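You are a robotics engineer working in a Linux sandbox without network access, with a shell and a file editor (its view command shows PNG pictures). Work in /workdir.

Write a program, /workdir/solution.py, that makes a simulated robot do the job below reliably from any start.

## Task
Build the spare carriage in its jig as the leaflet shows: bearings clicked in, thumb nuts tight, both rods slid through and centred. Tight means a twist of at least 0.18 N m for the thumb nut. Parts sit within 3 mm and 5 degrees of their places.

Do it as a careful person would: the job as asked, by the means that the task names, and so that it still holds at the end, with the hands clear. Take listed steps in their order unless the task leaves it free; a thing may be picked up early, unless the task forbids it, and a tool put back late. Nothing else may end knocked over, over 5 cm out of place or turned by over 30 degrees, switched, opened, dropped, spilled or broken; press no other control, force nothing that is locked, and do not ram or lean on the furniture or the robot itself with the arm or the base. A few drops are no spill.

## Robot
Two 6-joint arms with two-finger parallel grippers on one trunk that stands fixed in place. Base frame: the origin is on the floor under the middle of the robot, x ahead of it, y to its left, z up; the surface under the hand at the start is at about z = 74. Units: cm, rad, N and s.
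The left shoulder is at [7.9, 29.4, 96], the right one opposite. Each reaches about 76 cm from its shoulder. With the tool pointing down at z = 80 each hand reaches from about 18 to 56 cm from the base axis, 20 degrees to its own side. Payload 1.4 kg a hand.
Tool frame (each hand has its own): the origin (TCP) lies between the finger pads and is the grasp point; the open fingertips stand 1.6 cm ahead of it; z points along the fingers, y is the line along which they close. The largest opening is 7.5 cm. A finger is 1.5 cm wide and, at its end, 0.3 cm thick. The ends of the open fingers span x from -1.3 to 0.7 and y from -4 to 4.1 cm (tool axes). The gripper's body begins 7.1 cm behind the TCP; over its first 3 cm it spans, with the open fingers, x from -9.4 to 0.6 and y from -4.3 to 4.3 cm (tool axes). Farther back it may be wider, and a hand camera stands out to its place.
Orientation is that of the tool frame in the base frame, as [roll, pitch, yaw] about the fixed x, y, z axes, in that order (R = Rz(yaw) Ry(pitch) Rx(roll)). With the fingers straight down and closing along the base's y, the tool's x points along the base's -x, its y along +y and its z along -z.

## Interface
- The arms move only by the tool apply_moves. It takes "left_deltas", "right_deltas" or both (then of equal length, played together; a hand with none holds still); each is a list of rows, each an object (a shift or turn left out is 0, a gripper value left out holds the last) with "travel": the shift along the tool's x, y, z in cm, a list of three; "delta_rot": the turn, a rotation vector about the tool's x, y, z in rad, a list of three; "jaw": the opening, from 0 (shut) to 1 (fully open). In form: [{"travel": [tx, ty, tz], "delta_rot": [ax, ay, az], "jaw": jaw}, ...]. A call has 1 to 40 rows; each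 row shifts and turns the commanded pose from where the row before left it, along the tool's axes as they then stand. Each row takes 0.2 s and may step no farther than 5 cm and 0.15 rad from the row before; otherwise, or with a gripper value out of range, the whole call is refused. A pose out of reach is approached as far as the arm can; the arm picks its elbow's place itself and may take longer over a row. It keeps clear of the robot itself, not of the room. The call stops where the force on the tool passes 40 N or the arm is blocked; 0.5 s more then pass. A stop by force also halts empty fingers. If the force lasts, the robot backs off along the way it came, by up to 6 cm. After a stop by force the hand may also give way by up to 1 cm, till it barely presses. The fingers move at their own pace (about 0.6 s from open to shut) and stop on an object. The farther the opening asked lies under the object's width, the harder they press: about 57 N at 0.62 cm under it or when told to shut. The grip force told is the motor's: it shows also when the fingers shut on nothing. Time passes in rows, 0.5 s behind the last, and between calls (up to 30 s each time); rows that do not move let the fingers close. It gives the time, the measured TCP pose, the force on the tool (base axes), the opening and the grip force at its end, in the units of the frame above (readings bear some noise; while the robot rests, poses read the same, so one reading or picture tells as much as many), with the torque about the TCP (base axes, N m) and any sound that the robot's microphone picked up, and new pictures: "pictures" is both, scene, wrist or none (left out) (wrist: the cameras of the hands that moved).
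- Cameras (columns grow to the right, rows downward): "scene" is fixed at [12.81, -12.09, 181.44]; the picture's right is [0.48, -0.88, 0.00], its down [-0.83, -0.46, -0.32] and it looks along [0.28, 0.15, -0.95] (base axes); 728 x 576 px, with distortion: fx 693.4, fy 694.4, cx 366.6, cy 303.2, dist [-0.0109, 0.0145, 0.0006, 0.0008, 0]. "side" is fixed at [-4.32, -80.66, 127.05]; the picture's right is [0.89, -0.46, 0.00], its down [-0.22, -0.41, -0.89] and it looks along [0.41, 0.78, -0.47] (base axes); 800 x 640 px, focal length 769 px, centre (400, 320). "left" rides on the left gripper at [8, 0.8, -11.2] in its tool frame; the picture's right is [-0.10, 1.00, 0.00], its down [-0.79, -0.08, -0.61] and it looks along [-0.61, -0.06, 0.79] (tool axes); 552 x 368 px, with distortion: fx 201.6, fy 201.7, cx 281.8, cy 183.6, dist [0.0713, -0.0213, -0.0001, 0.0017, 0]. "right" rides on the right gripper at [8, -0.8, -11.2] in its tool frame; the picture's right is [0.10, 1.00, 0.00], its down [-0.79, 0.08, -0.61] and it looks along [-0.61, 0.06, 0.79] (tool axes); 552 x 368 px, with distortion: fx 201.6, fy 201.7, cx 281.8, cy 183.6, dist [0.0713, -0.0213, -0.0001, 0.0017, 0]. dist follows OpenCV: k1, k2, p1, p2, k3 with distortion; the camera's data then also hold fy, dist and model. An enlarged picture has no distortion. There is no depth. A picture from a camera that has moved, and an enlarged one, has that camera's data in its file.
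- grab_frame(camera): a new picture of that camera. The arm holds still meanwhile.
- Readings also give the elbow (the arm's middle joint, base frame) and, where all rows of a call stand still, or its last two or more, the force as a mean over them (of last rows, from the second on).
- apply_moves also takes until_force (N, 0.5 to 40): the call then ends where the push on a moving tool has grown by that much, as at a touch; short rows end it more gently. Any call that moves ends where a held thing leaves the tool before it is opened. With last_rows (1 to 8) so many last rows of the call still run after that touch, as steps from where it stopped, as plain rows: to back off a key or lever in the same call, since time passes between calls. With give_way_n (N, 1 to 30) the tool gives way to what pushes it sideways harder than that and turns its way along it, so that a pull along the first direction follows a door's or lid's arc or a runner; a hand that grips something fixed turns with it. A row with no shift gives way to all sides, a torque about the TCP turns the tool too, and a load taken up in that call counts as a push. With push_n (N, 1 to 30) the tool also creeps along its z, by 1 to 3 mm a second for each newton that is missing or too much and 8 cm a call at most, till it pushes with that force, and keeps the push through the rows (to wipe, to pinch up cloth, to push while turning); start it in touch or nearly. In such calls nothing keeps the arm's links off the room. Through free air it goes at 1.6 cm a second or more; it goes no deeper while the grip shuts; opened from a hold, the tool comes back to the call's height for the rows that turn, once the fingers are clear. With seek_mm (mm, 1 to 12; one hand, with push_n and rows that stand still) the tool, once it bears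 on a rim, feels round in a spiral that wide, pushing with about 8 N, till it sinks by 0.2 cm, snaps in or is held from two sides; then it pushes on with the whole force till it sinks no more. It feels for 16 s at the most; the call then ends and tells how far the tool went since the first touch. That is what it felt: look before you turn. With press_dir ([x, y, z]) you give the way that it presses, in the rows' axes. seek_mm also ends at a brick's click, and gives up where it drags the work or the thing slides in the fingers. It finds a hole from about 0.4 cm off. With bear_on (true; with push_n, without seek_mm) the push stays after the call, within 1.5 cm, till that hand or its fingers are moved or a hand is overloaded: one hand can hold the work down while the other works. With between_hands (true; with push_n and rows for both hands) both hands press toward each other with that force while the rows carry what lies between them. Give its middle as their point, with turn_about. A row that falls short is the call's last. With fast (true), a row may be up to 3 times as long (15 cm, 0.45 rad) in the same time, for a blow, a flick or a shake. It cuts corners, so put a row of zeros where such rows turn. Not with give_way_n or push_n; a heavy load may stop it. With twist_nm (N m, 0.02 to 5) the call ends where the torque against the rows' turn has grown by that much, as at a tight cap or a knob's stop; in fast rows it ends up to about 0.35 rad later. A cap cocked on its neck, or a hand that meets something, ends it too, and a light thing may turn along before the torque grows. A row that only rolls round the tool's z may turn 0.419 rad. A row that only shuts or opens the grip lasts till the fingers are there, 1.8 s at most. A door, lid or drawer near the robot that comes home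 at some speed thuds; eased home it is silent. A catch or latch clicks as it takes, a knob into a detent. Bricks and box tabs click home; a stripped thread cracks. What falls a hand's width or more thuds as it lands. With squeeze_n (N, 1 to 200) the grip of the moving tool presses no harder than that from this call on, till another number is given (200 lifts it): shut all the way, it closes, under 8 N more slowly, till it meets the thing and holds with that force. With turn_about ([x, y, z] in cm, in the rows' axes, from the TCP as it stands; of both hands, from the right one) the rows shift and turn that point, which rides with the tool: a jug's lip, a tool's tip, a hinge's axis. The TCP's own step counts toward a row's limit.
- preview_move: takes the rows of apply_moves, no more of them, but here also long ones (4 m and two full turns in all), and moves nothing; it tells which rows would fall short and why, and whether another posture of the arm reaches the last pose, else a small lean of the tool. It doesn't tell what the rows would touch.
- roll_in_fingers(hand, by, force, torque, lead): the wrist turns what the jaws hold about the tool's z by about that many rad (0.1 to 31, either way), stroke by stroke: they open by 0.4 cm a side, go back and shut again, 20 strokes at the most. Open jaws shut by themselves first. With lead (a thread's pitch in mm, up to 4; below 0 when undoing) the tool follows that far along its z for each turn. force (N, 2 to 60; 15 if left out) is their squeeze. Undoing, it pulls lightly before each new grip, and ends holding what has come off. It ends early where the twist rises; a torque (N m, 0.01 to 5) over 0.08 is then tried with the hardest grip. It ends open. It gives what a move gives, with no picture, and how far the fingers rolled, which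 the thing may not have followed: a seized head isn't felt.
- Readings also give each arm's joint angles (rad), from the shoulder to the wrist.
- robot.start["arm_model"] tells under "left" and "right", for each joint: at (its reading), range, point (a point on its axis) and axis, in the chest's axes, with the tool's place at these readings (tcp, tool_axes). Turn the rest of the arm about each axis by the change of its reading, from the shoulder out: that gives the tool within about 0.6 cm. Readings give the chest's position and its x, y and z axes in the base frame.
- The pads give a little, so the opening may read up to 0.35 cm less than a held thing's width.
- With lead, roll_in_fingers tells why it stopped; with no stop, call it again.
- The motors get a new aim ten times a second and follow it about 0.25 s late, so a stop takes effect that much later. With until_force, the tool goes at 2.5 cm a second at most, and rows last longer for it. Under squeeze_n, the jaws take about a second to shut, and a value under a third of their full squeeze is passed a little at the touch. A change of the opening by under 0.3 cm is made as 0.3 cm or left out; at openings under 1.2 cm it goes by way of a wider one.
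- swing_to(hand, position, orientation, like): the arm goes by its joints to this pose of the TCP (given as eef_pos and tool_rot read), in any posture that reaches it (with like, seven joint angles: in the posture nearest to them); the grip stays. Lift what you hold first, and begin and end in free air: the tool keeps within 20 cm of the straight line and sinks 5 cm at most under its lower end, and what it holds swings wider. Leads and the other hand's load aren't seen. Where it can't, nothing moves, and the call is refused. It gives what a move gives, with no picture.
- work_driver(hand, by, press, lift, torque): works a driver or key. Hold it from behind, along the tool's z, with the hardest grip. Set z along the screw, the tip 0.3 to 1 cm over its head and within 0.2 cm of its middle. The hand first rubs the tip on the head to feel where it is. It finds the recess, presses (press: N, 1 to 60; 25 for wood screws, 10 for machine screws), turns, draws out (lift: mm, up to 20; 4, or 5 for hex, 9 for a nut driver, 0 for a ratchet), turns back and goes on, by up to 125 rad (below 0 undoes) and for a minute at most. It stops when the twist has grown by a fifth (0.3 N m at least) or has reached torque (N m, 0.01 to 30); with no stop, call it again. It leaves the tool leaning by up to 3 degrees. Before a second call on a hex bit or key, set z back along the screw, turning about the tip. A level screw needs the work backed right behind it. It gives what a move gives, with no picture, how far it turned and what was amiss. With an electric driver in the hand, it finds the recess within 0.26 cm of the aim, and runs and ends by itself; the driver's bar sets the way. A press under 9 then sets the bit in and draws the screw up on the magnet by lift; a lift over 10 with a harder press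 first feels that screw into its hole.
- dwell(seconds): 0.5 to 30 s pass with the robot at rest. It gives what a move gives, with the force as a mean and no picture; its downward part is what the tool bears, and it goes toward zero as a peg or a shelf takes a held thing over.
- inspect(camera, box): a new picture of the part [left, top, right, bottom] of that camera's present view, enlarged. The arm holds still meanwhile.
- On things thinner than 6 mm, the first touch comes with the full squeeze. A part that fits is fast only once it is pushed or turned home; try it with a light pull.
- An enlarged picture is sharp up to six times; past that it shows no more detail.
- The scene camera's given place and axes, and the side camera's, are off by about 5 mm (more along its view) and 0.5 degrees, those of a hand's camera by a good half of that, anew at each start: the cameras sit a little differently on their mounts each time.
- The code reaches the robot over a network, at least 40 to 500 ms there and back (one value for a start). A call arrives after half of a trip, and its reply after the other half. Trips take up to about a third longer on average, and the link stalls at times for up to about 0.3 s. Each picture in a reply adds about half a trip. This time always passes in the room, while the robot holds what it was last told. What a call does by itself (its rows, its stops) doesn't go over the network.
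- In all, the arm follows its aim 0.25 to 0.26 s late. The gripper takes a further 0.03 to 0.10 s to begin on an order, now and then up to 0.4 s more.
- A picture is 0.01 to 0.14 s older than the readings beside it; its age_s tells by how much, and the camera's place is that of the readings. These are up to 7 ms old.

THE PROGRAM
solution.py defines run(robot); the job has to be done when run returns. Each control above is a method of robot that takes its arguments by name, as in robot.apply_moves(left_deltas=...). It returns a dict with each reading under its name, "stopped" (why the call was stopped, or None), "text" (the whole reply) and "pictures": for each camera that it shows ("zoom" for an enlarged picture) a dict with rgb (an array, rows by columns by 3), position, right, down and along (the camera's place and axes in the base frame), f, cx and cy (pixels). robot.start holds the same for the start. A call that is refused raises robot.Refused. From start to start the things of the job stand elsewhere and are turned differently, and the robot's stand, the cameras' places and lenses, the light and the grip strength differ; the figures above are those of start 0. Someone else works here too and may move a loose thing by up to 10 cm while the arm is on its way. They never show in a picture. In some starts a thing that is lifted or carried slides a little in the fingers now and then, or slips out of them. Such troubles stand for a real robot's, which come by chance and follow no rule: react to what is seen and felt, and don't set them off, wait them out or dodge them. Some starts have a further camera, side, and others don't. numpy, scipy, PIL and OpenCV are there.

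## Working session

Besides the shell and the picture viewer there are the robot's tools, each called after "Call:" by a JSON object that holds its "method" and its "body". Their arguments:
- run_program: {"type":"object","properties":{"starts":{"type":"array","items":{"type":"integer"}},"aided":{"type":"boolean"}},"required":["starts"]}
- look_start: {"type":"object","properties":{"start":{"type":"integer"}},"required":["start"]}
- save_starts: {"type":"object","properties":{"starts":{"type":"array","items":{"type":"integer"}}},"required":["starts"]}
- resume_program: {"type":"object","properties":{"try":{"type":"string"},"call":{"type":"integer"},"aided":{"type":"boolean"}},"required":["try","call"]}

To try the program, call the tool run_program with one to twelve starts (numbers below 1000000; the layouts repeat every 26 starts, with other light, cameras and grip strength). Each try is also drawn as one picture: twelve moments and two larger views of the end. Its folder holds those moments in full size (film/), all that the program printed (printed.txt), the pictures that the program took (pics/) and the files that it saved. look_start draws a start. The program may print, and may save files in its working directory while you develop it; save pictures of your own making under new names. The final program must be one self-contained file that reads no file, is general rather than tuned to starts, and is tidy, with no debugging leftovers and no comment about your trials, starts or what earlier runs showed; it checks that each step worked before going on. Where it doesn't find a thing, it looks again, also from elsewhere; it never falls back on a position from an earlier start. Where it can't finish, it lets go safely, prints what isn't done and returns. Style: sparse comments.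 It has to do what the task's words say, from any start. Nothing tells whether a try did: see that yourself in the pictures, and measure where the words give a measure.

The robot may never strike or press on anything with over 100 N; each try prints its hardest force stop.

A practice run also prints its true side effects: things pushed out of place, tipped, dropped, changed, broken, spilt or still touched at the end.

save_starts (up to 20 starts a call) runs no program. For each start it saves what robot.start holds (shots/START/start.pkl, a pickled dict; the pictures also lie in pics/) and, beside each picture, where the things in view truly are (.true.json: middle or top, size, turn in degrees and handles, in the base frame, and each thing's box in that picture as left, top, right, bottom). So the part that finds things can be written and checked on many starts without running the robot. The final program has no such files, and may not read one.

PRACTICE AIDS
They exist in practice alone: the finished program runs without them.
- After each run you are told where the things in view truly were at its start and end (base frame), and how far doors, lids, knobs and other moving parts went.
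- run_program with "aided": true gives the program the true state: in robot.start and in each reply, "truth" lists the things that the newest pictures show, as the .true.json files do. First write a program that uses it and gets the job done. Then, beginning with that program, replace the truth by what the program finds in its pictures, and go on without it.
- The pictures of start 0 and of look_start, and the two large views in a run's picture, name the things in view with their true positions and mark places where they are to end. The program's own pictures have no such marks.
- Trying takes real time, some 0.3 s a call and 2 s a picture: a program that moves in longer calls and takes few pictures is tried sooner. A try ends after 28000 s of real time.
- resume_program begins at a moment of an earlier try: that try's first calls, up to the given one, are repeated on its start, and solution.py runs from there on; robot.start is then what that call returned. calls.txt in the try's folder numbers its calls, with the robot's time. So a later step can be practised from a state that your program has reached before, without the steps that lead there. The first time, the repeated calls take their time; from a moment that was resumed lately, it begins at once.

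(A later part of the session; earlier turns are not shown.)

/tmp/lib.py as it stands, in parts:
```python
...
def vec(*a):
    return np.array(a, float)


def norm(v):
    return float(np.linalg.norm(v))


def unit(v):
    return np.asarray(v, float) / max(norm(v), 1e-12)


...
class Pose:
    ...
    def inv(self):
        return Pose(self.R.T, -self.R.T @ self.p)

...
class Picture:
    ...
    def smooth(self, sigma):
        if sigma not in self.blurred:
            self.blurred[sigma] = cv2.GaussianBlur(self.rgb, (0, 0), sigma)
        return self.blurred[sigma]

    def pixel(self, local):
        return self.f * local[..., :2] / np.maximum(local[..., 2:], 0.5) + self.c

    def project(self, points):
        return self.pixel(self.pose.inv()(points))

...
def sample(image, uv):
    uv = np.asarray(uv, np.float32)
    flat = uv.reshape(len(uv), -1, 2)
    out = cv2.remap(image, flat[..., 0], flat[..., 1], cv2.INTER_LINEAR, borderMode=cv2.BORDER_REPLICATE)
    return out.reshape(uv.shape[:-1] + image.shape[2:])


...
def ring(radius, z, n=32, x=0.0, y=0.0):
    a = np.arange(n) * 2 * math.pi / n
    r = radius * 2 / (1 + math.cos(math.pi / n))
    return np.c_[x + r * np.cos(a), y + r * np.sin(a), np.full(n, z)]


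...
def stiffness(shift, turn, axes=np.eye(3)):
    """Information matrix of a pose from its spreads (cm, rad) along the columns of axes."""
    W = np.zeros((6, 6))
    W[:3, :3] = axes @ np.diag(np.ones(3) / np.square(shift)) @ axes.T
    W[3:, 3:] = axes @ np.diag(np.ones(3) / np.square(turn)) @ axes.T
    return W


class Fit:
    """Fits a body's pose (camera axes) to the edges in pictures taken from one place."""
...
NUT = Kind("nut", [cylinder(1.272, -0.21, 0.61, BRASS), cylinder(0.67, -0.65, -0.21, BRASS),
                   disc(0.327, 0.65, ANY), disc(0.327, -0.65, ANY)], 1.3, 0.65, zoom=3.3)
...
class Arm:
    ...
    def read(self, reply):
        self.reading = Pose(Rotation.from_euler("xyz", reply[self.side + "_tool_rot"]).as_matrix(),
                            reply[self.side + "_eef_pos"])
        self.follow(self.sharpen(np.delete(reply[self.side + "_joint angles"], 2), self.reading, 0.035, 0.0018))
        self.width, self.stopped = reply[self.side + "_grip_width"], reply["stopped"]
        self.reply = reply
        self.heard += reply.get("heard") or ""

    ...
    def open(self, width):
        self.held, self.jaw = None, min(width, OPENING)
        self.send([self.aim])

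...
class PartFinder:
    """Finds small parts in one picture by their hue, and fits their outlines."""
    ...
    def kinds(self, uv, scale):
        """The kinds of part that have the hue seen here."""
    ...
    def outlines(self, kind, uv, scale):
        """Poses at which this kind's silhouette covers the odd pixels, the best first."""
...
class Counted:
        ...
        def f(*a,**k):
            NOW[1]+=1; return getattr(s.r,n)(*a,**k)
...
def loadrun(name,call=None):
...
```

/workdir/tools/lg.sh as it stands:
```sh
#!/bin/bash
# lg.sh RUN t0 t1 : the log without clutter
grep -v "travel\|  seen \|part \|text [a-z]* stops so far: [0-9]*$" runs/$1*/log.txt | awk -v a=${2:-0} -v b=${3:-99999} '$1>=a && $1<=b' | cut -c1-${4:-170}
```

View /tmp/o.png

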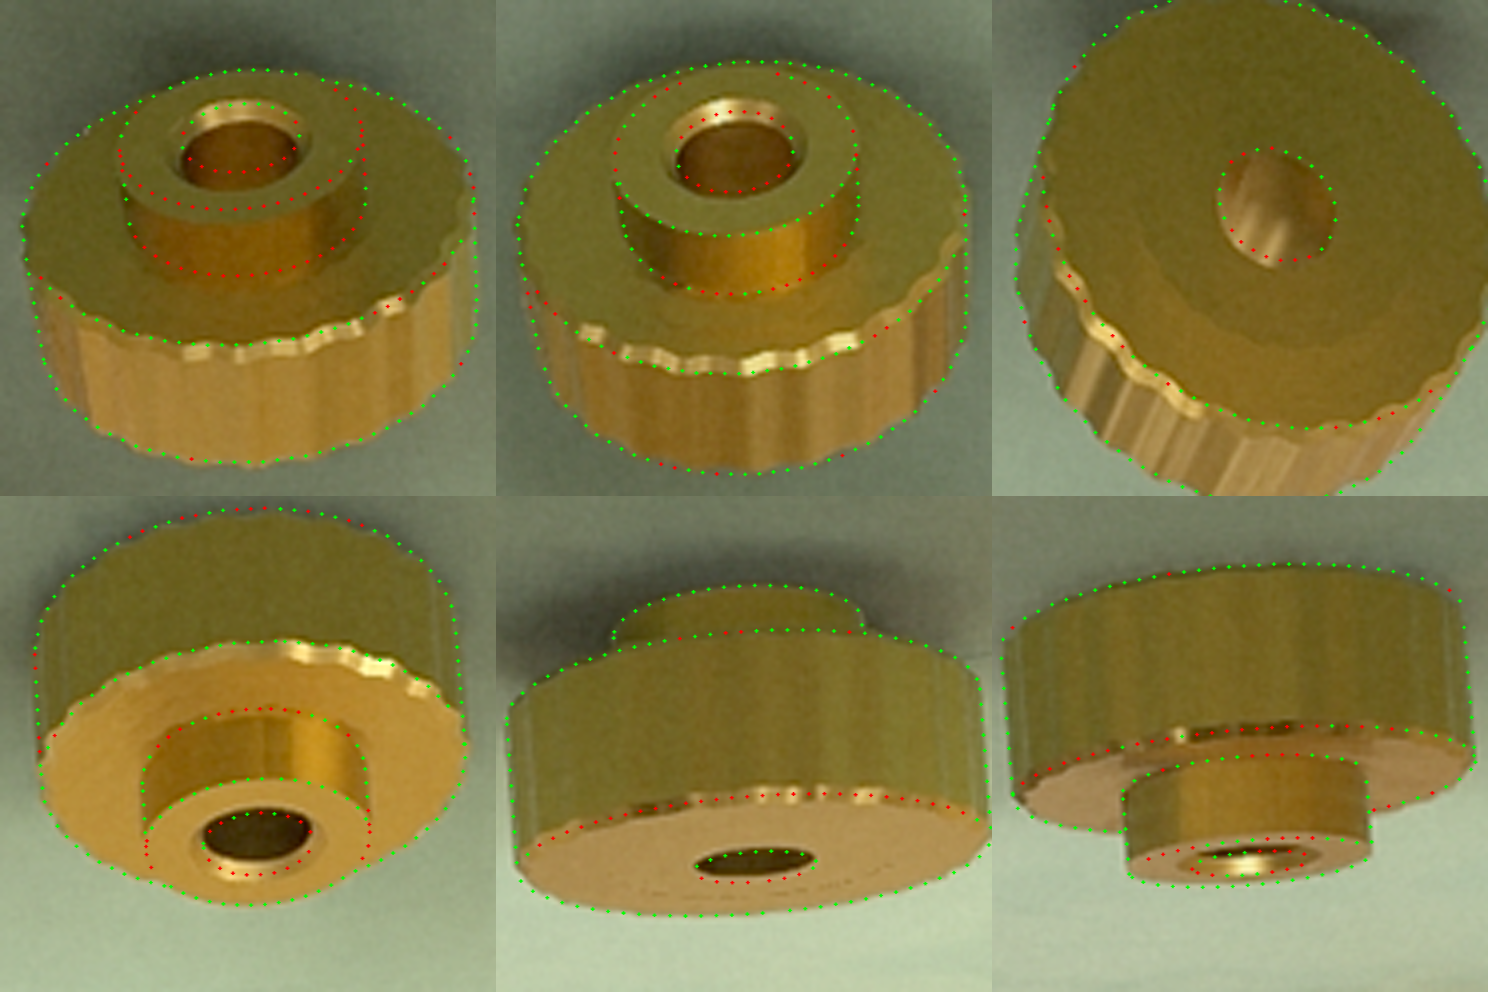

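```bash
cd /workdir && cat > /tmp/n3.py <<'E'
exec(open('/tmp/lib.py').read())
import time,sys
def bore(pic,pose):
    facing=-unit(pose.p)@pose.R[:,2]
    rgb=np.log(pic.smooth(0.8)+8)
    inner=sample(rgb,pic.pixel(pose(ring(0.18,0.65 if facing>0 else -0.58,12))))
    outer=sample(rgb,pic.pixel(pose(ring(0.53,math.copysign(0.65,facing),24))))
    face=np.median(outer,0)
    return facing,np.percentile(np.linalg.norm(inner-face,axis=1),40),np.percentile(np.linalg.norm(outer-face,axis=1),85)
for run in sys.argv[1:]:
  job,pics,L=loadrun(run)
  for i,pic in enumerate(pics):
    fs=[f for f in pic.e['fits'] if f['tag'] in('seen','measure','held') and f['support']>0.3]
    if not fs or pic.f<500 or pic.f>760: continue
    f0=fs[-1]
    p=(pic.pose@Pose(*f0['pose'])).p; uv=pic.project(p); scale=pic.f/pic.pose.inv()(p)[2]
    finder=PartFinder(pic,job.things,job.table)
    if f0['tag']=='held' or finder.kinds(uv,scale)!=[NUT]: continue
    outs=finder.outlines(NUT,uv,scale)
    res=[]
    for score,pose in outs:
        firm = stiffness(vec(0.5, 0.5, 0.3), 0.15, pic.pose.R.T)
        fit = Fit([pic], NUT.solids, pic.pose.inv() @ pose, firm, finder.others, spacing=max(1.5, scale / 12), reaches=(max(3, 0.3 * scale), max(2.5, 0.12 * scale), 2.5))
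        w=pic.pose@fit.pose
        res.append((fit.support,score,w.R[:,2],*bore(pic,fit.pose)))
    res.sort(key=lambda r:-r[0]); kept=[]
    for r in res:
        if all(r[2]@k[2]<0.93 for k in kept): kept.append(r)
    print(run[-4:],i,' | '.join('%.2f sc%.2f %s f%.1f in%.2f out%.2f'%r for r in kept[:3] if r[0]>0.55))
E
python /tmp/n3.py 022_start4182 022_start4162 022_start4170 022_start4176 | cut -c1-200
```

```text
4182 124 0.99 sc0.99 [ 0.01 -0.02  1.  ] f0.7 in2.27 out0.08 | 0.83 sc0.93 [-0.01  0.02 -1.  ] f-0.7 in0.03 out2.02 | 0.72 sc0.85 [ 0.45 -0.89 -0.04] f-0.7 in0.06 out0.50
4182 125 1.00 sc0.99 [ 0.01 -0.02  1.  ] f0.7 in2.32 out0.05 | 0.82 sc0.94 [-0.02  0.02 -1.  ] f-0.7 in0.04 out2.05 | 0.75 sc0.86 [ 0.4  -0.91 -0.07] f-0.7 in0.15 out0.39
4182 126 0.96 sc0.97 [ 0.01 -0.    1.  ] f0.6 in2.44 out0.09 | 0.78 sc0.92 [-0.01  0.   -1.  ] f-0.6 in0.06 out1.32 | 0.62 sc0.78 [-0.39  0.91 -0.14] f0.7 in0.11 out0.50
4182 129 0.98 sc0.75 [-0.   -0.01  1.  ] f0.4 in2.33 out0.05
4182 130 0.93 sc0.89 [-0.01 -0.01  1.  ] f0.3 in2.14 out0.04
4182 135 0.83 sc0.92 [-0.  0. -1.] f-0.5 in2.39 out0.04 | 0.72 sc0.92 [ 0.02 -0.01  1.  ] f0.5 in0.65 out1.33
4182 136 0.83 sc0.91 [-0.    0.01 -1.  ] f-0.2 in0.50 out0.26
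4182 138 0.98 sc0.94 [ 0.72  0.7  -0.  ] f0.8 in0.52 out0.17 | 0.80 sc0.90 [-0.72 -0.7   0.02] f-0.8 in0.06 out0.19 | 0.65 sc0.90 [-0.08 -0.99 -0.11] f-0.9 in0.05 out0.32
4182 139 0.79 sc0.75 [0.7  0.71 0.06] f-0.0 in1.07 out0.87 | 0.55 sc0.57 [-0.98 -0.18  0.04] f0.1 in0.12 out0.14
4182 140 0.93 sc0.82 [0.71 0.71 0.01] f-0.2 in0.65 out0.24 | 0.82 sc0.91 [0.66 0.61 0.44] f0.2 in0.68 out0.96
4182 145 0.85 sc0.97 [-0.01 -0.03 -1.  ] f-0.5 in2.05 out0.09 | 0.67 sc0.94 [-0.01 -0.03  1.  ] f0.4 in0.35 out0.91
4182 146 0.91 sc0.96 [ 0.   -0.01 -1.  ] f-0.2 in0.36 out0.25
4182 148 0.95 sc0.94 [ 0.7   0.71 -0.02] f0.8 in0.46 out0.17 | 0.82 sc0.88 [-0.73 -0.68  0.01] f-0.8 in0.12 out0.42 | 0.70 sc0.93 [0.09 0.98 0.16] f0.9 in0.10 out0.35
4182 149 0.87 sc0.82 [0.71 0.71 0.01] f-0.5 in1.19 out0.07 | 0.78 sc0.79 [-0.7  -0.71 -0.02] f0.5 in0.27 out1.11 | 0.74 sc0.76 [0.2  0.4  0.89] f0.6 in0.17 out1.26
4182 150 0.81 sc0.83 [ 0.7   0.71 -0.03] f-0.6 in1.02 out0.10 | 0.81 sc0.85 [-0.7  -0.71  0.  ] f0.6 in0.70 out0.86 | 0.73 sc0.70 [0.1  0.18 0.98] f0.6 in0.77 out1.00
4182 152 0.87 sc0.84 [ 0.72 -0.69  0.03] f-0.6 in1.65 out0.09 | 0.81 sc0.80 [ 0.22 -0.2   0.95] f0.6 in0.34 out0.60 | 0.77 sc0.83 [-0.71  0.7  -0.01] f0.6 in0.63 out0.94
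4182 153 0.87 sc0.89 [-0.72  0.7  -0.04] f0.7 in0.70 out0.86 | 0.85 sc0.87 [ 0.71 -0.7  -0.03] f-0.7 in1.10 out0.11 | 0.77 sc0.94 [0.06 0.01 1.  ] f0.7 in0.13 out0.93
4182 169 0.82 sc0.75 [ 0.7  -0.71 -0.02] f-0.6 in1.59 out0.08 | 0.80 sc0.77 [-0.69  0.72 -0.  ] f0.6 in0.55 out0.91 | 0.77 sc0.71 [ 0.19 -0.22  0.96] f0.6 in0.24 out0.55
4182 170 0.87 sc0.86 [-0.7   0.71 -0.04] f0.7 in0.70 out0.81 | 0.77 sc0.83 [ 0.7  -0.71 -0.04] f-0.7 in1.30 out0.06 | 0.75 sc0.85 [0.1  0.03 0.99] f0.7 in0.12 out0.83
4182 181 0.97 sc0.97 [-0.   -0.02  1.  ] f0.7 in2.84 out0.04 | 0.77 sc0.91 [-0.99 -0.16 -0.04] f0.7 in0.02 out1.39 | 0.75 sc0.88 [0.98 0.18 0.07] f-0.7 in0.13 out1.32
4182 182 1.00 sc0.87 [ 0.   -0.01  1.  ] f0.6 in3.03 out0.04 | 0.75 sc0.82 [ 0.    0.01 -1.  ] f-0.5 in0.02 out1.72 | 0.64 sc0.83 [0.87 0.09 0.48] f-0.5 in0.03 out0.14
4162 94 1.00 sc0.86 [ 0.01 -0.    1.  ] f0.6 in2.45 out0.03 | 0.84 sc0.80 [-0.01  0.   -1.  ] f-0.6 in0.03 out1.56 | 0.78 sc0.78 [0.86 0.37 0.34] f-0.5 in0.15 out0.26
4162 150 0.99 sc0.79 [ 0.01 -0.01  1.  ] f0.7 in2.31 out0.03 | 0.82 sc0.92 [ 0.    0.02 -1.  ] f-0.7 in0.01 out2.12 | 0.77 sc0.81 [-0.96  0.24 -0.15] f0.6 in0.03 out1.06
4162 151 0.99 sc0.78 [ 0.   -0.02  1.  ] f0.6 in2.28 out0.02 | 0.72 sc0.91 [ 0.01  0.01 -1.  ] f-0.5 in0.02 out0.78
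4162 170 0.99 sc0.96 [-0.   -0.02  1.  ] f0.5 in2.27 out0.04 | 0.70 sc0.89 [-0.02  0.03 -1.  ] f-0.4 in0.18 out1.05
4162 171 0.96 sc0.89 [-0.   -0.02  1.  ] f0.3 in1.76 out0.04 | 0.59 sc0.82 [-0.15  0.13 -0.98] f-0.1 in0.42 out0.34
4162 185 0.97 sc0.83 [-0.01 -0.02  1.  ] f0.9 in0.86 out0.19 | 0.89 sc0.75 [ 0.13  0.15 -0.98] f-1.0 in0.86 out0.17 | 0.68 sc0.76 [ 0.13 -0.74  0.66] f0.8 in0.10 out0.48
4162 186 0.99 sc0.89 [-0.01 -0.02  1.  ] f0.5 in2.62 out0.05 | 0.56 sc0.88 [ 0.03  0.04 -1.  ] f-0.5 in0.04 out1.02
4162 187 0.96 sc0.89 [-0.01 -0.02  1.  ] f0.3 in2.55 out0.03
4170 174 0.83 sc0.68 [0.05 0.42 0.91] f-0.2 in0.46 out2.26 | 0.65 sc0.80 [ 0.02 -0.05  1.  ] f0.3 in0.71 out0.09 | 0.61 sc0.71 [ 0.11  0.04 -0.99] f-0.3 in0.32 out0.54
4170 186 0.97 sc0.73 [ 0.02 -0.01  1.  ] f0.8 in2.13 out0.06 | 0.66 sc0.64 [ 0.39  0.9  -0.18] f-0.7 in0.20 out0.74 | 0.65 sc0.66 [-0.38 -0.91  0.17] f0.8 in0.04 out0.19
4170 187 0.98 sc0.73 [-0. -0.  1.] f0.6 in2.69 out0.04 | 0.76 sc0.70 [ 0.02  0.   -1.  ] f-0.6 in0.03 out1.59 | 0.68 sc0.75 [0.42 0.88 0.21] f-0.6 in0.03 out0.69
4170 214 0.99 sc0.70 [-0.  0.  1.] f0.8 in2.01 out0.03 | 0.63 sc0.83 [-0.21 -0.96  0.17] f0.7 in0.02 out0.28 | 0.61 sc0.91 [ 0.05  0.25 -0.97] f-0.9 in2.04 out0.03
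4170 215 0.98 sc0.65 [-0.   -0.02  1.  ] f0.5 in2.62 out0.03 | 0.62 sc0.73 [ 0.    0.02 -1.  ] f-0.5 in0.03 out1.23
4176 25 0.81 sc0.76 [-0.28 -0.75  0.59] f0.0 in0.13 out0.26
4176 118 0.70 sc0.81 [-0.31 -0.78  0.55] f0.1 in0.08 out0.13
4176 119 0.91 sc0.69 [-0.35 -0.78  0.52] f1.0 in0.82 out0.11 | 0.68 sc0.65 [-0.39 -0.2   0.9 ] f0.8 in0.08 out0.69 | 0.64 sc0.67 [ 0.34 -0.33  0.88] f0.8 in0.12 out0.58
4176 120 0.97 sc0.88 [-0.3  -0.78  0.55] f0.1 in0.30 out0.16
4176 121 0.82 sc0.70 [-0.34 -0.74  0.58] f1.0 in0.97 out0.14 | 0.69 sc0.57 [-0.63 -0.74  0.24] f0.9 in0.39 out0.53 | 0.68 sc0.54 [-0.26 -0.34  0.9 ] f0.8 in0.22 out0.61
4176 123 0.96 sc0.94 [0.01 0.   1.  ] f0.9 in0.80 out0.17 | 0.68 sc0.89 [ 0.11 -0.17 -0.98] f-1.0 in0.80 out0.18 | 0.66 sc0.93 [-0.52  0.5   0.69] f0.9 in0.05 out0.88
4176 124 0.94 sc0.66 [-0.   -0.01  1.  ] f0.9 in0.78 out0.19 | 0.77 sc0.73 [ 0.11 -0.18 -0.98] f-0.9 in0.79 out0.20 | 0.69 sc0.82 [-0.23  0.32  0.92] f1.0 in0.22 out0.28
4176 146 0.91 sc0.78 [ 0.   -0.01  1.  ] f0.9 in0.94 out0.17 | 0.83 sc0.72 [ 0.1   0.15 -0.98] f-1.0 in0.96 out0.17 | 0.66 sc0.76 [-0.2  -0.43  0.88] f1.0 in0.31 out0.17
4176 147 0.89 sc0.57 [0.01 0.02 1.  ] f0.9 in0.41 out0.22 | 0.74 sc0.71 [ 0.12  0.16 -0.98] f-1.0 in0.40 out0.24 | 0.63 sc0.78 [-0.23 -0.38  0.9 ] f1.0 in0.09 out0.19
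```

```bash
cd /workdir && for r in runs/022* runs/021*; do echo "== $r"; grep "on clip\|seen at bearing\| click \| press [0-9]\|NOT DONE" $r/log.txt | awk '{ if ($3=="press") {last=$0} else { if (last!="") print last; last=""; print } } END {if (last!="") print last}' | cut -c1-120 | sed 's/  */ /g' ; done > /tmp/clips.txt; wc -l /tmp/clips.txt; head -150 /tmp/clips.txt
```

```text
427 /tmp/clips.txt
== runs/022_start4161
== runs/022_start4162
 187 c119 on clip [ 0.1 0.04 -0.16]
 190 c122 seen at bearing [0.76 0.62] 118 [-0.05 -0.09 0.12 -0.29 -0.44 -0.31]
 190 c122 click right 15.00 52.54
 205 c133 press 18 snap [0.07 0.21 0.3 ] [0.2, 0.0, 22.6]
 237 c156 on clip [-0.03 -0.02 0.03]
 241 c159 seen at bearing [0.82 0.48] 152 [-0.1 -0.02 0.05 0.47 1.6 0.33]
 241 c159 click right 10.00 50.31
 252 c168 press 14 snap [-0.17 0.08 0.14] [5.5, 0.7, 19.4]
 289 c197 on clip [-0.04 -0.01 -0.02]
 292 c200 seen at bearing [0.86 0.85] 146 [-0.13 -0.07 0.14 -0.27 -3.84 -0.11]
 292 c200 click right 5.00 45.54
 303 c208 press 16 snap [0.34 0.04 0.17] [3.7, -1.0, 21.6]
 348 c236 on clip [ 0.06 -0. -0.19]
 351 c239 seen at bearing [0.81 0.58] 149 [-0.08 -0.06 -0.11 0.69 0.15 0.35]
 351 c239 click right 5.00 42.95
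 362 c248 press 14 snap [0.49 0.12 0.19] [4.5, -0.5, 19.5]
== runs/022_start4163
 125 c77 on clip [-0.03 0.03 -0.19]
 129 c80 seen at bearing [0.65 0.4 ] 78 [-0.01 -0.08 -0.16 -0.62 -0.14 -1.45]
 129 c80 click left 35.00 63.05
 139 c87 press 16 snap [ 0.32 -0.07 0.6 ] [-3.3, -0.6, 20.6]
 171 c114 on clip [-0.04 -0.01 -0.35]
 174 c117 seen at bearing [0.5 0.68] 125 [-0.07 -0.08 0.58 -0.62 -0.33 -0.63]
 174 c117 click right 25.00 58.46
 204 c133 press 24 [0.07 0.06 0.47] [-1.1, 1.4, 28.5]
 209 c138 seen at bearing [0.62 0.61] 153 [ 0.17 0.16 0.07 4.67 -0.52 -1.44]
 209 c138 NOT DONE bearing
 240 c168 on clip [0.17 0.08 0.14]
 242 c171 seen at bearing [0.37 0.7 ] 178 [ 0.07 -0.13 0.54 1.28 -1.68 0.08]
 242 c171 click right 25.00 58.46
 259 c183 press 24 [0.12 0.16 0.45] [-4.1, -0.4, 26.8]
 264 c188 seen at bearing [0.44 0.45] 141 [ 0.03 0.07 -0.07 0.55 -0.42 0.52]
 264 c188 click right 25.00 58.46
 283 c202 press 24 [0.23 0.26 0.57] [-7.6, -1.0, 26.8]
 288 c206 NOT DONE bearing
 403 c278 on clip [-1.3 -0.26 -1.02]
 415 c290 on clip [-1.18 -0.2 -0.74]
 432 c308 on clip [0.4 0.13 0.01]
 439 c313 seen at bearing [0.57 0.3 ] 127 [ 0.01 -0.15 0.03 0.18 -0. 0.28]
 439 c313 click right 25.00 58.46
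 455 c325 press 24 [0.88 0.47 1.53] [-4.8, -0.3, 28.0]
 461 c330 seen at bearing [0.54 0.55] 124 [ 0.01 -0.08 -0.02 -0.32 0.03 1.36]
 461 c330 click right 25.00 58.46
 475 c341 press 24 [0.99 0.5 2.86] [-0.3, 3.5, 27.6]
 481 c345 NOT DONE bearing
 566 c397 on clip [-0.08 -0.01 0.06]
 570 c400 seen at bearing [0.26 0.24] 107 [ 0.03 -0.09 0.17 1.19 0.06 0.63]
 570 c400 click right 25.00 58.46
 586 c411 press 24 [0.89 0.47 1.87] [-1.2, 2.3, 28.8]
 591 c416 seen at bearing [0.37 0.3 ] 139 [-0.01 0.03 0.09 1.76 0.02 2.22]
 591 c416 click right 25.00 58.46
 609 c430 press 24 [0.66 0.38 2.05] [-6.9, -0.2, 27.0]
 614 c434 NOT DONE bearing
 639 c458 on clip [ 0.12 -0.04 -0.02]
 642 c461 seen at bearing [0.88 0.66] 92 [ 0.13 0.04 -0.47 -0.42 -0.28 0.28]
 642 c461 click right 25.00 58.46
 657 c472 press 24 [0.4 0.22 0.9 ] [-2.7, 2.2, 27.6]
 662 c477 seen at bearing [0.32 0.29] 111 [ 0.06 0.09 -0. -2.37 -0.23 0.72]
 662 c477 click right 25.00 58.46
 678 c489 press 24 [0.35 0.26 0.88] [-1.9, 1.7, 27.8]
 684 c493 NOT DONE bearing
 710 c517 on clip [-0.03 -0. -0.05]
 713 c520 seen at bearing [0.39 0.43] 142 [ 0.08 0.02 -0.02 5.69 0.59 -1.12]
 713 c520 click right 25.00 58.46
 731 c534 press 24 [0.43 0.26 0.86] [-4.3, 0.2, 27.1]
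 737 c539 seen at bearing [0.79 0.28] 115 [ 0.2 0.06 -0.13 -0.97 0.38 0.37]
 737 c539 click right 25.00 58.46
 755 c553 press 24 [0.35 0.37 0.94] [-4.0, -0.1, 27.3]
 760 c557 NOT DONE bearing
 785 c580 on clip [-0.08 -0.06 -0.21]
 788 c583 seen at bearing [0.29 0.38] 119 [ 0.09 0.04 0.11 -3.85 0.15 2.09]
 788 c583 click right 25.00 58.46
 806 c596 press 24 [0.21 0.3 1.9 ] [-1.6, 2.9, 28.3]
 811 c601 seen at bearing [0.21 0.29] 123 [-0.01 0.07 0.48 4.14 0.2 -5.42]
 811 c601 click right 25.00 58.46
 828 c614 press 24 [0.48 0.44 1.98] [-5.1, 0.3, 27.4]
 833 c618 NOT DONE bearing
== runs/022_start4165
== runs/022_start4169
 128 c77 on clip [ 0.08 0. -0.05]
 132 c80 seen at bearing [0.72 0.57] 90 [-0.01 -0. -0.05 0.82 -0.03 -0.36]
 132 c80 click left 44.00 64.48
 140 c86 press 6 [-0.14 0.04 -0.2 ] [-2.3, 0.8, 8.5]
 145 c91 seen at bearing [0.74 0.4 ] 108 [-0.04 -0.06 -0. 0.14 0.18 -1.06]
 145 c91 click left 44.00 64.48
 153 c97 press 6 [ 0.03 -0.06 -0.14] [-2.0, 0.0, 9.2]
 159 c101 NOT DONE bearing
 434 c289 on clip [ 0.11 0.04 -0.11]
 438 c292 seen at bearing [0.61 0.81] 99 [ 0.04 -0.04 0.34 1.42 -0.05 2.02]
 438 c292 click right 44.00 64.79
 446 c298 press 14 [ 0.12 -0.03 0.27] [-4.6, 0.5, 17.4]
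 546 c367 on clip [-0.11 0.05 -0.52]
 557 c377 on clip [ 0.04 -0.04 -0.13]
 560 c380 seen at bearing [0.69 0.44] 112 [ 0.01 0.04 -0.02 -0.6 -1.17 -1.46]
 560 c380 click left 25.00 57.48
 575 c391 press 18 snap [-0.31 0.04 0.09] [-6.1, 3.3, 21.2]
 651 c439 on clip [-0.17 0.09 -0.29]
 654 c442 seen at bearing [0.68 0.47] 114 [-0.08 0.06 0.07 -0.04 -0.04 -0.16]
 654 c442 click right 25.00 57.56
 680 c455 press 18 snap [0.41 0.18 0.63] [-0.1, 2.4, 22.8]
 1242 c774 NOT DONE nut
 1330 c827 NOT DONE nut
 1424 c882 NOT DONE nut
 1530 c950 NOT DONE nut
 1613 c1000 NOT DONE nut
 1697 c1050 NOT DONE nut
 1771 c1096 NOT DONE nut
 1881 c1159 NOT DONE nut
== runs/022_start4170
 114 c75 on clip [-0.02 -0.02 -0.02]
 118 c78 seen at bearing [0.67 0.37] 97 [ 0.02 0.05 0.06 -0.12 -0.09 -0.28]
 118 c78 click left 35.00 64.09
 130 c87 press 16 snap [ 0.21 -0.16 0.42] [-1.3, -1.4, 20.2]
 242 c160 on clip [-0. 0.03 -0.05]
 245 c163 seen at bearing [0.73 0.69] 144 [ 0.04 -0.04 0.16 0.51 -0.22 -0.27]
 245 c163 click left 44.00 66.75
 252 c168 press 6 [-0.09 0.12 -0.03] [1.8, -2.6, 9.3]
 258 c173 seen at bearing [0.69 0.48] 117 [-0.01 -0.11 0.07 0.25 0.13 0.93]
 258 c173 click left 44.00 66.75
 266 c180 press 6 [ 0.11 -0.09 0.13] [0.9, -1.0, 10.0]
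 272 c184 NOT DONE bearing
 295 c208 on clip [-0.05 0.05 -0.14]
 299 c211 seen at bearing [0.51 0.31] 127 [-0.12 -0.02 -0.07 -0.2 -0.34 -0.45]
 299 c211 click left 44.00 66.75
 306 c216 press 6 [ 0.06 -0.03 0.13] [-2.5, 0.2, 8.8]
 311 c221 seen at bearing [0.7 0.55] 115 [0.11 0.05 0.05 0.49 0.16 1.12]
 311 c221 click left 44.00 66.75
 319 c227 press 14 [ 0.31 -0.14 0.62] [0.1, -3.3, 17.7]
 324 c231 NOT DONE bearing
 349 c256 on clip [-0.1 -0. -0.11]
 352 c259 seen at bearing [0.71 0.72] 126 [-0.14 -0. 0.15 0.07 0.01 -0.01]
 352 c259 click left 44.00 66.75
 360 c265 press 6 [-0.09 0.09 -0.01] [0.4, -2.0, 9.7]
 366 c270 seen at bearing [0.67 0.58] 123 [ 0.01 -0.03 0.08 0.38 -0.04 0.66]
 366 c270 click left 44.00 66.75
 374 c276 press 6 [ 0.08 -0.05 0.13] [1.8, -1.6, 10.3]
 379 c280 NOT DONE bearing
 405 c305 on clip [-0.12 0.06 -0.37]
 408 c308 seen at bearing [0.71 0.7 ] 125 [-0.03 -0.03 0.05 0.77 0.07 2.62]
 408 c308 click left 44.00 66.75
 420 c317 press 14 [ 0.46 -0.26 0.7 ] [1.7, -2.4, 17.8]
 426 c322 seen at bearing [0.67 0.51] 118 [-0.02 0.11 0.12 -0.07 -0.08 0.1 ]
 426 c322 click left 44.00 66.75
 433 c328 press 6 [ 0.08 -0.03 0.12] [1.7, -2.2, 10.2]
 439 c332 NOT DONE bearing
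 465 c357 on clip [-0.03 0.07 -0.13]
 468 c360 seen at bearing [0.79 0.53] 150 [-0.07 -0.01 0.06 0.37 0.27 0.38]
 468 c360 click left 44.00 66.75grep: runs/022_start4161/log.txt: No such file or directory
grep: runs/022_start4174/log.txt: No such file or directory
grep: runs/022_start4185/log.txt: No such file or directory
```

```bash
cd /workdir && sed -n 151,430p /tmp/clips.txt | awk '/==/{print;next} /on clip/{printf "\n%s ", $0; next} /seen at/{sub(/.*\] [0-9]+ /,""); printf "S%s ", $0; next} /click/{printf "%s%d/%d ", substr($4,1,1),$5,$6; next} /press/{printf "P%s%s ", $4, ($5=="snap"?"*":""); next} {printf "ND "}' | cut -c1-230; for r in runs/019* runs/020*; do grep -h "on clip\|NOT DONE b" $r/log.txt | cut -c1-50 | tr '\n' ';'; echo; done 2>/dev/null | head -20
```

```text
P6* 
 509 c392 on clip [ 0.08 -0.04 -0.05] S[-0.16 0.06 0.11 1. 2.14 0.76] l20/56 P16* 
 587 c448 on clip [-0.05 -0.03 -0.43] S[-0.13 0.01 0.09 -0.04 -0.04 -0.02] l25/59 P16* == runs/022_start4171

 155 c92 on clip [-0.18 -0.11 -0.45] S[-0.1 0.03 -0.15 -1.15 0.06 0.6 ] r40/67 P14 S[-0.04 0.09 -0.1 2.88 -0.28 1.53] r40/67 P14 ND 
 260 c163 on clip [-0.38 0.2 -1.24] 
 274 c175 on clip [-0.89 0.39 -0.79] 
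 290 c190 on clip [-0.43 0.19 -1.16] S[ 0.01 0.01 -0.07 0.64 0.03 -5.19] l47/67 P6 S[-0.03 -0.12 0.02 0.08 0.24 0.09] l47/67 P6* 
 380 c258 on clip [-0.08 0.05 -0.29] S[-0.06 0.07 -0.11 -1.25 -0.01 -0.95] r35/64 P16* 
 447 c296 on clip [-0.07 0.04 -0.17] S[ 0.03 -0.04 0.18 0.45 0.1 -0. ] l30/60 P16* ND ND ND == runs/022_start4174
== runs/022_start4176

 120 c72 on clip [ 0. 0.05 -0.1 ] S[ 0.09 -0.07 0.14 0.73 -0.14 0.2 ] l20/56 P18* 
 175 c110 on clip [-0.11 0.01 -0.11] S[-0.04 0. 0.11 0.11 0.09 -0.61] r20/58 P16* 
 234 c150 on clip [-0.04 0.01 -0.13] S[-0.13 0.02 0.15 -0.28 -1.05 -0.43] l5/49 P16* 
 286 c187 on clip [-0.08 0.08 -0.18] S[-0.01 -0.04 0.08 0.67 -0.89 1.03] l15/53 P18* == runs/022_start4178

 138 c73 on clip [0.1 0.05 0.06] S[ 0.07 -0. 0.05 0.83 1. -0.73] r30/58 P18* 
 240 c127 on clip [-0.04 -0.02 -0.16] S[-0.02 -0.02 -0.11 -0.3 -0.25 -0.73] r25/56 P16* 
 293 c159 on clip [-0.05 -0.05 -0.12] S[-0.1 -0.05 0.07 -0.56 0.36 -0.72] r15/51 P16* 
 352 c198 on clip [0.04 0.01 0.04] S[-0.05 -0. 0.08 -0.3 -3.65 -0.52] r5/48 P16* == runs/022_start4182

 141 c92 on clip [ 0.08 -0.05 -0.06] S[-0.1 0.07 -0.18 0.46 0.9 0.68] l25/58 P16* 
 188 c130 on clip [ 0.01 -0.02 -0.07] S[-0.09 0.02 0.05 -0.56 0.04 -0.69] l35/61 P16* 
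 268 c184 on clip [-0. 0.02 -0.32] S[-0.04 -0.02 0.16 1.12 0.28 0.6 ] l10/51 P16* 
 319 c222 on clip [ 0.11 0.05 -0.08] S[-0.14 -0.09 0.11 -0.31 -0.59 -0.33] l20/54 P16* ND == runs/022_start4185
== runs/021_start3120

 124 c75 on clip [-0.21 -0.14 -0.28] 
 132 c84 on clip [0.09 0.06 0.03] S[-0.16 0.05 0.02 -0.9 -0.2 -1.32] r20/54 P18* 
 184 c124 on clip [-0.03 0.01 -0.12] S[-0.04 -0.1 0.06 -0.27 0.66 0.13] r15/52 P18* 
 428 c332 on clip [-0.03 -0.05 -0.21] S[-0.01 -0.01 0.06 -0.86 -0.35 -0.37] r5/48 P16* 
 485 c375 on clip [-0.03 0.05 -0.23] S[-0.11 -0.07 -0.19 -1.17 0.54 -3.16] r5/45 P16* == runs/021_start3121

 134 c77 on clip [ 0.03 0.01 -0.08] S[-0.04 -0.04 0.07 -0.1 0.02 0.57] r35/60 P16* 
 189 c112 on clip [-0.06 -0.04 0.01] S[ 0.06 -0. -0.11 -0.61 0.04 -0.4 ] r30/58 P16* 
 393 c249 on clip [-0.01 -0.01 -0.27] S[-0.01 0.03 -0.05 -0.98 0.01 -0.77] r20/53 P16* 
 505 c311 on clip [ 0.08 -0.02 -0.04] S[ 0.04 0.05 -0.14 -0.08 -0.19 1.6 ] r15/51 P16* == runs/021_start3122

 147 c81 on clip [ 0.08 -0.01 -0.21] S[-0.06 0.02 0.05 -0.66 0.38 0.01] r15/52 P16* 
 206 c117 on clip [-0.05 -0. -0. ] S[-0.1 0.02 0.14 -0.07 -0.29 0.51] r10/50 P16* 
 386 c224 on clip [-0.13 -0.11 -0.33] S[-0.18 0.03 0.28 2.17 1.96 -1.81] r5/45 P26 S[-0.13 0.18 0.1 1.48 -0.04 -1.67] r5/45 P26 ND 
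 506 c301 on clip [0.06 0.04 0.01] S[-0.14 -0.07 0.17 -0.54 3.63 -0.3 ] r5/45 P16* 
 575 c340 on clip [-0.01 0. -0.23] S[-0.05 -0.16 0.09 0.47 -0.42 0.64] r5/42 P14* == runs/021_start3123
== runs/021_start3125
== runs/021_start3126

 154 c87 on clip [-0.1 0.03 -0.09] S[ 0. 0.01 -0.02 0.39 0.07 1.37] l35/61 P18* 
 211 c124 on clip [ 0.03 0.01 -0.07] S[-0.09 -0.06 0.18 -0.27 -0.25 -0.17] r30/61 P18* 
 664 c494 on clip [ 0.11 -0.07 -0.36] S[ 0.01 0.02 0.06 1.49 -0.06 -1.84] l20/54 P16* 
 710 c527 on clip [-0.09 -0.17 -0.5 ] 
 718 c534 on clip [ 0.03 -0.03 -0.45] S[ 0.07 0.09 0.05 -4.44 0.23 0.4 ] ND 
 774 c576 on clip [ 0.03 0.04 -0.07] S[-0.05 0.01 0.25 -0.13 -2.8 1. ] r15/54 P16* == runs/021_start3129

 142 c88 on clip [-0.09 0.15 -0.34] S[ 0.07 -0.1 0.24 -5.65 0.1 1.46] ND 
 172 c117 on clip [-0.05 0.01 -0.2 ] S[-0.01 -0.07 0.08 0.43 -0.07 0.66] l44/64 P6 
 217 c153 on clip [ 0.01 0.02 -0.02] S[-0.11 0.01 0.02 0.12 -0.11 -0.63] r44/64 P14 S[-0.02 0.12 0.05 1.96 0.12 -0.56] r44/64 P6 ND 
 282 c203 on clip [-0.05 0. -0.25] S[-0.09 0.07 0.07 -0.37 0.34 -0.24] r44/64 P6 
 481 c352 on clip [-0.05 0.06 -0.23] S[ 0.02 0.05 -0.03 -0.08 0.26 -0.43] l25/57 P18* == runs/021_start3130

 148 c93 on clip [-0.12 0.04 -0.02] S[0.03 0. 0.15 1. 0.53 2.12] l35/64 P16* 
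 206 c130 on clip [-0.03 -0.02 -0.36] S[-0. 0.01 -0.08 0.45 -0.11 1.48] l44/66 P14 S[-0.03 0.03 0.11 0.74 0.06 0.16] l44/66 P6 ND 
 276 c183 on clip [-0.02 0.1 -0.25] S[-0.11 0.05 0.08 0.54 -0.1 0.55] l44/66 P6 S[-0. 0.04 0.08 0.61 0.26 0.39] l44/66 P6 ND 
 331 c231 on clip [-0.04 0.01 -0.02] S[-0.09 -0. 0.1 0.53 -0.04 0.25] l44/66 P6 S[-0.12 -0.09 0.02 0.74 0.24 -0.04] l44/66 P6 ND 
 394 c285 on clip [ 0.04 0.03 -0.02] S[ 0.01 -0.03 0.03 0.99 0.19 0.4 ] l44/66 P6 S[-0.07 -0.06 0.07 0.58 0.27 0.21] l44/66 P6 ND 
 452 c336 on clip [-0.09 0.04 -0.34] S[-0.01 -0.11 0.13 1.02 0.12 0.81] l44/66 P14 == runs/021_start3132
ND ND == runs/021_start3136

 121 c74 on clip [-0.04 0.02 -0.26] S[ 0.15 -0.03 0.07 2.71 -0.38 1.79] l20/56 P18* 
 176 c114 on clip [-0.01 -0. -0.11] S[-0.04 -0.04 0.2 -0.59 0.21 -0.17] r20/58 P16* 
 567 c404 on clip [ 0.12 -0.05 -0.06] S[-0.16 0.09 0.22 -0.44 -2.65 -0.32] 
 612 c440 on clip [ 0.07 -0.05 -0.13] S[-0.06 0.13 0.14 -0.51 0.21 0.11] l15/53 P16* == runs/021_start3138
== runs/021_start3144

 114 c69 on clip [ 0.04 0. -0.06] S[ 0.04 0.01 0.03 0.09 -0.06 1.05] r20/55 P16* 
 175 c110 on clip [-0.03 0.01 -0.17] S[ 0.01 -0.02 0.12 -0.15 1.17 0.11] r10/52 P16* 
 306 c205 on clip [ 0.06 0.04 -0.45] 
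 317 c217 on clip [ 0.11 0.03 -0.25] S[-0.05 -0.05 -0.04 -0.48 0.22 -0.49] r5/48 P16* 
 383 c258 on clip [-0.03 0.08 -0.42] S[-0.16 0. 0.07 -0.45 -0.06 0.5 ] r5/45 P16* 
```

```bash
cd /workdir && for r in runs/022*/log.txt; do echo "== $r"; awk '/ plan /{k=$4} /lined/{printf "\n%s %s ", $1, k} /feel/{printf "(%s,%s,%s) ", $5,$6,$7} / down /{printf "DOWN "} / turn -0.9/{printf "TURN "}' $r; echo; done | cut -c1-190 | grep -v "^[0-9]* [a-z]* ([-0-9.,]*) \(DOWN\|TURN\)* *$"; for r in runs/022*/log.txt; do awk '/ plan /{k=$4} /lined/{printf "\n%s %s ", $1, k} /feel/{printf "(%s,%s,%s) ", $5,$6,$7} / down /{printf "DOWN "} / turn -0.9/{printf "TURN "}' $r; done | grep "^[0-9]* [a-z]* ([-0-9.,]*) \(DOWN\|TURN\)* *$" | awk '{print $2}' | sort | uniq -c
```

```text
== runs/022_start4162/log.txt

473 idler (0.00,0.30,0.04) (-0.00,0.25,0.04) (-0.00,0.32,0.03) (0.58,-0.08,0.04) DOWN 
642 spacer (0.04,0.14,0.01) (0.81,-0.21,-0.01) DOWN 
813 nut (0.02,0.05,-0.01) (0.48,-0.25,0.00) TURN 
1135 nut (-0.03,0.56,-0.21) (0.06,0.01,-0.25) (0.04,0.25,-0.25) (0.03,-0.16,-0.21) (0.06,0.46,-0.16) (0.08,-0.09,-0.12) (0.08,0.30,-0.20) 
1170 nut (0.21,0.06,0.07) (0.22,-0.19,0.07) (0.29,-0.01,0.08) (0.64,-0.72,0.18) 
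1194 nut (0.18,0.19,0.19) (1.16,-0.95,0.12) 
== runs/022_start4163/log.txt

== runs/022_start4165/log.txt

== runs/022_start4169/log.txt

874 spacer (0.08,0.05,0.03) (0.57,-0.33,-0.03) DOWN 
932 spacer (0.18,0.12,-0.01) (0.81,-0.22,-0.01) DOWN 
993 cover (0.03,0.43,-0.08) (0.15,0.11,-0.17) (0.14,0.85,-0.13) (0.16,0.20,-0.06) (0.10,0.62,-0.03) (0.48,0.11,0.09) DOWN 
1053 nut (-0.03,0.54,0.01) (0.41,-0.26,0.13) TURN 
1822 nut (-0.80,1.07,0.11) (0.94,-1.65,0.10) 
== runs/022_start4170/log.txt

805 spacer (0.10,0.05,-0.01) (0.59,-0.39,0.00) DOWN 
852 spacer (0.10,0.04,0.01) (0.61,-0.30,0.02) DOWN 
1783 rod (0.32,0.09,0.22) (1.24,0.13,0.04) 
1977 rod (-0.03,-0.06,0.22) (0.31,0.14,-0.15) (1.20,0.01,0.04) 
== runs/022_start4171/log.txt

767 idler (0.22,0.02,0.02) (0.83,-0.15,0.01) DOWN 
809 idler (0.11,0.22,-0.03) (0.85,-0.13,-0.00) DOWN 
1001 spacer (0.03,0.48,0.02) (0.36,-0.37,-0.06) DOWN 
1112 cover (0.07,0.25,-0.03) (0.05,-0.10,0.09) (0.11,0.31,-0.01) (0.08,-0.25,0.06) (0.13,0.37,-0.06) (0.09,-0.26,0.15) (0.14,0.28,-0.10) 
1144 cover (0.18,0.38,0.09) (0.15,-0.34,0.13) (0.29,-0.04,-0.05) (0.21,-0.65,-0.02) (0.98,0.03,-0.30) DOWN 
1216 nut (-0.04,0.18,0.14) (0.49,-0.23,-0.06) TURN 
== runs/022_start4176/log.txt

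429 idler (0.26,0.06,0.01) (0.91,-0.17,0.05) DOWN 
== runs/022_start4178/log.txt

703 idler (0.10,0.22,0.01) (0.33,0.04,0.04) DOWN 
759 spacer (0.06,0.16,0.06) (0.88,-0.26,-0.09) DOWN 
857 cover (0.16,0.24,0.00) (0.80,-0.26,-0.00) DOWN 
911 nut (-0.06,0.41,0.04) (0.33,-0.15,0.21) TURN 
1302 nut (-0.07,0.54,-0.09) (0.28,-0.29,0.17) TURN 
1816 rod (0.16,0.22,0.20) (0.27,0.06,0.17) (0.14,0.38,0.00) (1.02,0.04,-0.15) 
== runs/022_start4182/log.txt

362 idler (0.03,0.25,-0.00) (0.08,0.19,-0.06) (1.48,-0.11,0.07) DOWN 
886 nut (-0.42,0.23,0.12) (-0.56,0.21,0.09) (-0.38,0.89,0.06) (-0.37,0.81,0.11) (0.47,1.27,0.16) 
911 nut (-0.36,0.09,0.01) (-0.58,0.09,0.09) (-0.59,0.36,0.06) (-0.58,0.22,0.11) (-0.28,1.00,0.07) 
936 nut (-0.47,0.15,0.04) (-0.61,0.15,0.12) (-0.57,0.22,0.10) (-0.64,0.04,0.13) (-0.57,0.30,0.12) (-0.62,0.09,0.19) (-0.55,0.38,0.17) 
1006 nut (-0.51,0.16,0.03) (-0.63,0.14,0.03) (-0.66,0.17,0.00) (-0.63,-0.02,0.03) (-0.66,0.03,-0.01) (-0.66,-0.13,0.04) (-0.66,-0.08,-0.02) TURN 
1102 nut (0.03,0.18,-0.00) (0.08,0.13,-0.00) (0.07,0.19,0.00) (0.39,-0.34,0.09) TURN 
1675 rod (-0.19,-0.35,0.05) (0.32,0.84,-0.14) (0.30,0.45,-0.24) (0.25,0.53,-0.26) (0.36,0.04,0.01) (1.14,0.57,0.26) 
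      4 cover
     22 idler
     15 nut
      8 rod
      7 spacer
```

```bash
cd /workdir && tools/lg.sh 022_start4182 1500 2400 200 | grep -v "sight\|feel\|fed\|   text\|  tip" | head -90
```

```text
  1524 c873 plan nut [38.62 14.04 75.21] [0.17 0.46 0.87] right margin 1.00 merit 2.58 z [ 0.08  0.42 -0.91] y [-0.98  0.18  0.  ]
  1534 c876 measure nut 0.28 72 [0.1  0.15 0.24] [-0.02  0.68  0.73]
  1572 c899 plan nut [38.62 14.03 75.21] [0.16 0.47 0.87] right margin 1.00 merit 2.59 z [ 0.07  0.42 -0.91] y [-0.99  0.16  0.  ]
  1580 c902 measure nut 0.33 73 [0.06 0.24 0.21] [-0.01  0.69  0.73]
  1580 c903 STUCK no nut could be found
  1595 c907 CHECKPOINT rod call 907
  1595 c907 plan rod [ 42.45 -18.87  76.  ] [0.05 1.   0.  ] right margin 1.00 merit 2.58 z [ 0.03  0.57 -0.82] y [-1.    0.05  0.  ]
  1603 c911 refit rod [0.79 0.79 0.75 0.34 0.46 0.37] 593 own 0.93 190 [ 0.17  0.04 -0.15 -0.15 -0.42 -0.1 ]
  1603 c911 plan rod [ 42.61 -18.83  76.  ] [0.05 1.   0.  ] right margin 1.00 merit 2.58 z [ 0.03  0.57 -0.82] y [-1.    0.05  0.  ]
  1608 c914 refit rod [0.79 0.77 0.53 0.78 0.35 0.34] 441 own 0.84 135 [-0.04 -0.02  0.   -0.16 -0.39 -0.09]
  1613 c917 at grip [-0.1  -0.08  0.11]
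  1614 c918 shut 0.72 of 0.80
  1616 c920 SETBACK the rod slipped out
  1622 c923 plan rod [ 38.18 -18.6   76.  ] [0.06 1.   0.  ] left margin 1.00 merit 2.76 z [-0.03 -0.57 -0.82] y [ 1.   -0.06  0.  ]
  1638 c928 refit rod [0.64 0.81] 406 own 0.86 195 [ 0.06 -0.89  0.28  0.14 -0.5   0.32]
  1638 c928 plan rod [ 38.24 -19.49  76.  ] [0.05 1.   0.  ] left margin 1.00 merit 2.73 z [-0.03 -0.57 -0.82] y [ 1.   -0.05  0.  ]
  1642 c931 refit rod [0.69 0.68 0.69 0.69 0.3  0.32] 321 own 0.81 137 [-0.08 -0.11 -0.01 -0.12 -0.37  0.02]
  1650 c936 at grip [-0.07  0.1  -0.02]
  1651 c937 shut 0.70 of 0.80
  1653 c939 held rod 0.67 123 rear -0.52 74.05 tip moved [ 0.42 -0.11 -0.31] w 0.70
  1653 c939 CHECKPOINT held call 939
  1662 c942 held rod 0.81 113 rear 0.00 72.55 tip moved [-0.    0.02  0.  ] w 0.70
  1667 c947 held rod 0.79 210 rear -0.08 60.69 tip moved [-0.06  0.07 -0.23] w 0.68
  1667 c947 register 0.43 399 [ 0.08 -0.13 -0.04] [ 0.05 -0.05 -0.37]
  1667 c947 line up [ 0.1  -0.09  0.18] [ 0.54  0.01 -0.1 ]
  1675 c952 lined 0 [ 0.16 -0.    0.41]
  1696 c964 held rod 0.78 217 rear -0.08 64.19 tip moved [-0.01  0.02 -0.15] w 0.68
  1696 c964 register 0.76 480 [0.02 0.06 0.21] [-0.19  0.04  0.17]
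  1696 c964 line up [-0.07 -0.13 -0.01] [0.3  0.   0.17]
  1702 c967 lined 0 [-0.02 -0.03  0.01]
  1719 c977 CHECKPOINT let go call 977
  1719 c977 shift left [ 0.12 -0.57 -0.81] [ 0.07 -6.12  0.  ]
  1730 c985 at grip [0.05 0.01 0.19]
  1732 c986 shut 0.72
  1757 c998   end -1 2.00 0.20 32.17
  1757 c999   end 1 2.00 0.12 17.29
  1757 c999 offset 0.10
  1757 c999 CHECKPOINT rod call 999
  1790 c1019 large rod 0.18 [ 43.75 -18.5   74.4 ] [ 0.  0. -1.]
  1790 c1019 plan rod [ 38.3  -18.63  76.  ] [0.05 1.   0.  ] left margin 1.00 merit 2.85 z [-0.03 -0.57 -0.82] y [ 1.   -0.05  0.  ]
  1808 c1024 refit rod [0.59 0.59 0.59 0.59 0.2  0.26] 586 own 0.10 193 [-0.12 -0.84  0.26  0.03 -0.09  0.17]
  1841 c1044 large rod 0.21 [ 43.5 -19.   74.4] [ 0.  0. -1.]
  1841 c1044 plan rod [ 38.05 -18.63  76.  ] [0.05 1.   0.  ] left margin 1.00 merit 2.85 z [-0.03 -0.57 -0.82] y [ 1.   -0.05  0.  ]
  1861 c1049 refit rod [0.2  0.57 0.2  0.57 0.2  0.26] 585 own 0.08 192 [ 0.14 -0.87  0.29  0.02 -0.1   0.2 ]
  1893 c1069 large rod 0.19 [ 43.75 -18.5   74.4 ] [ 0.  0. -1.]
  1893 c1069 plan rod [ 38.3  -18.88  76.  ] [0.05 1.   0.  ] left margin 1.00 merit 2.85 z [-0.03 -0.57 -0.82] y [ 1.   -0.05  0.  ]
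  1912 c1074 refit rod [0.6  0.57 0.58 0.58 0.24 0.28] 579 own 0.10 185 [-0.1  -0.61  0.28 -0.01 -0.08  0.19]
  1912 c1074 STUCK no rod could be found
  1925 c1078 CHECKPOINT end call 1078
  1925 c1078 Traceback (most recent call last):
```

```bash
cd /workdir && for f in runs/0{18,19,20,21,22}*/log.txt; do grep -B4 "slipped out" $f | grep -v "  seen\|sight\|held \|--" | cut -c1-130 | sed "s#^#$(echo $f | cut -c6-19) #"; done | head -80
```

```text
022_start4162/    680 c444 travel right [ 47.25 -14.98  84.56] rise 3 least 3.69
022_start4162/    684 c446 SETBACK the cover slipped out
022_start4182/    648 c449 travel left [52.84 10.77 85.58] rise 0 least 3.39
022_start4182/    651 c451 SETBACK the nut slipped out
022_start4182/    728 c489 travel left [52.86 10.86 84.96] rise 3 least 2.90
022_start4182/    731 c491 SETBACK the nut slipped out
022_start4182/   1608 c914 refit rod [0.79 0.77 0.53 0.78 0.35 0.34] 441 own 0.84 135 [-0.04 -0.02  0.   -0.16 -0.39 -0.09]
022_start4182/   1613 c917 at grip [-0.1  -0.08  0.11]
022_start4182/   1614 c918 shut 0.72 of 0.80
022_start4182/   1616 c920 SETBACK the rod slipped out
```

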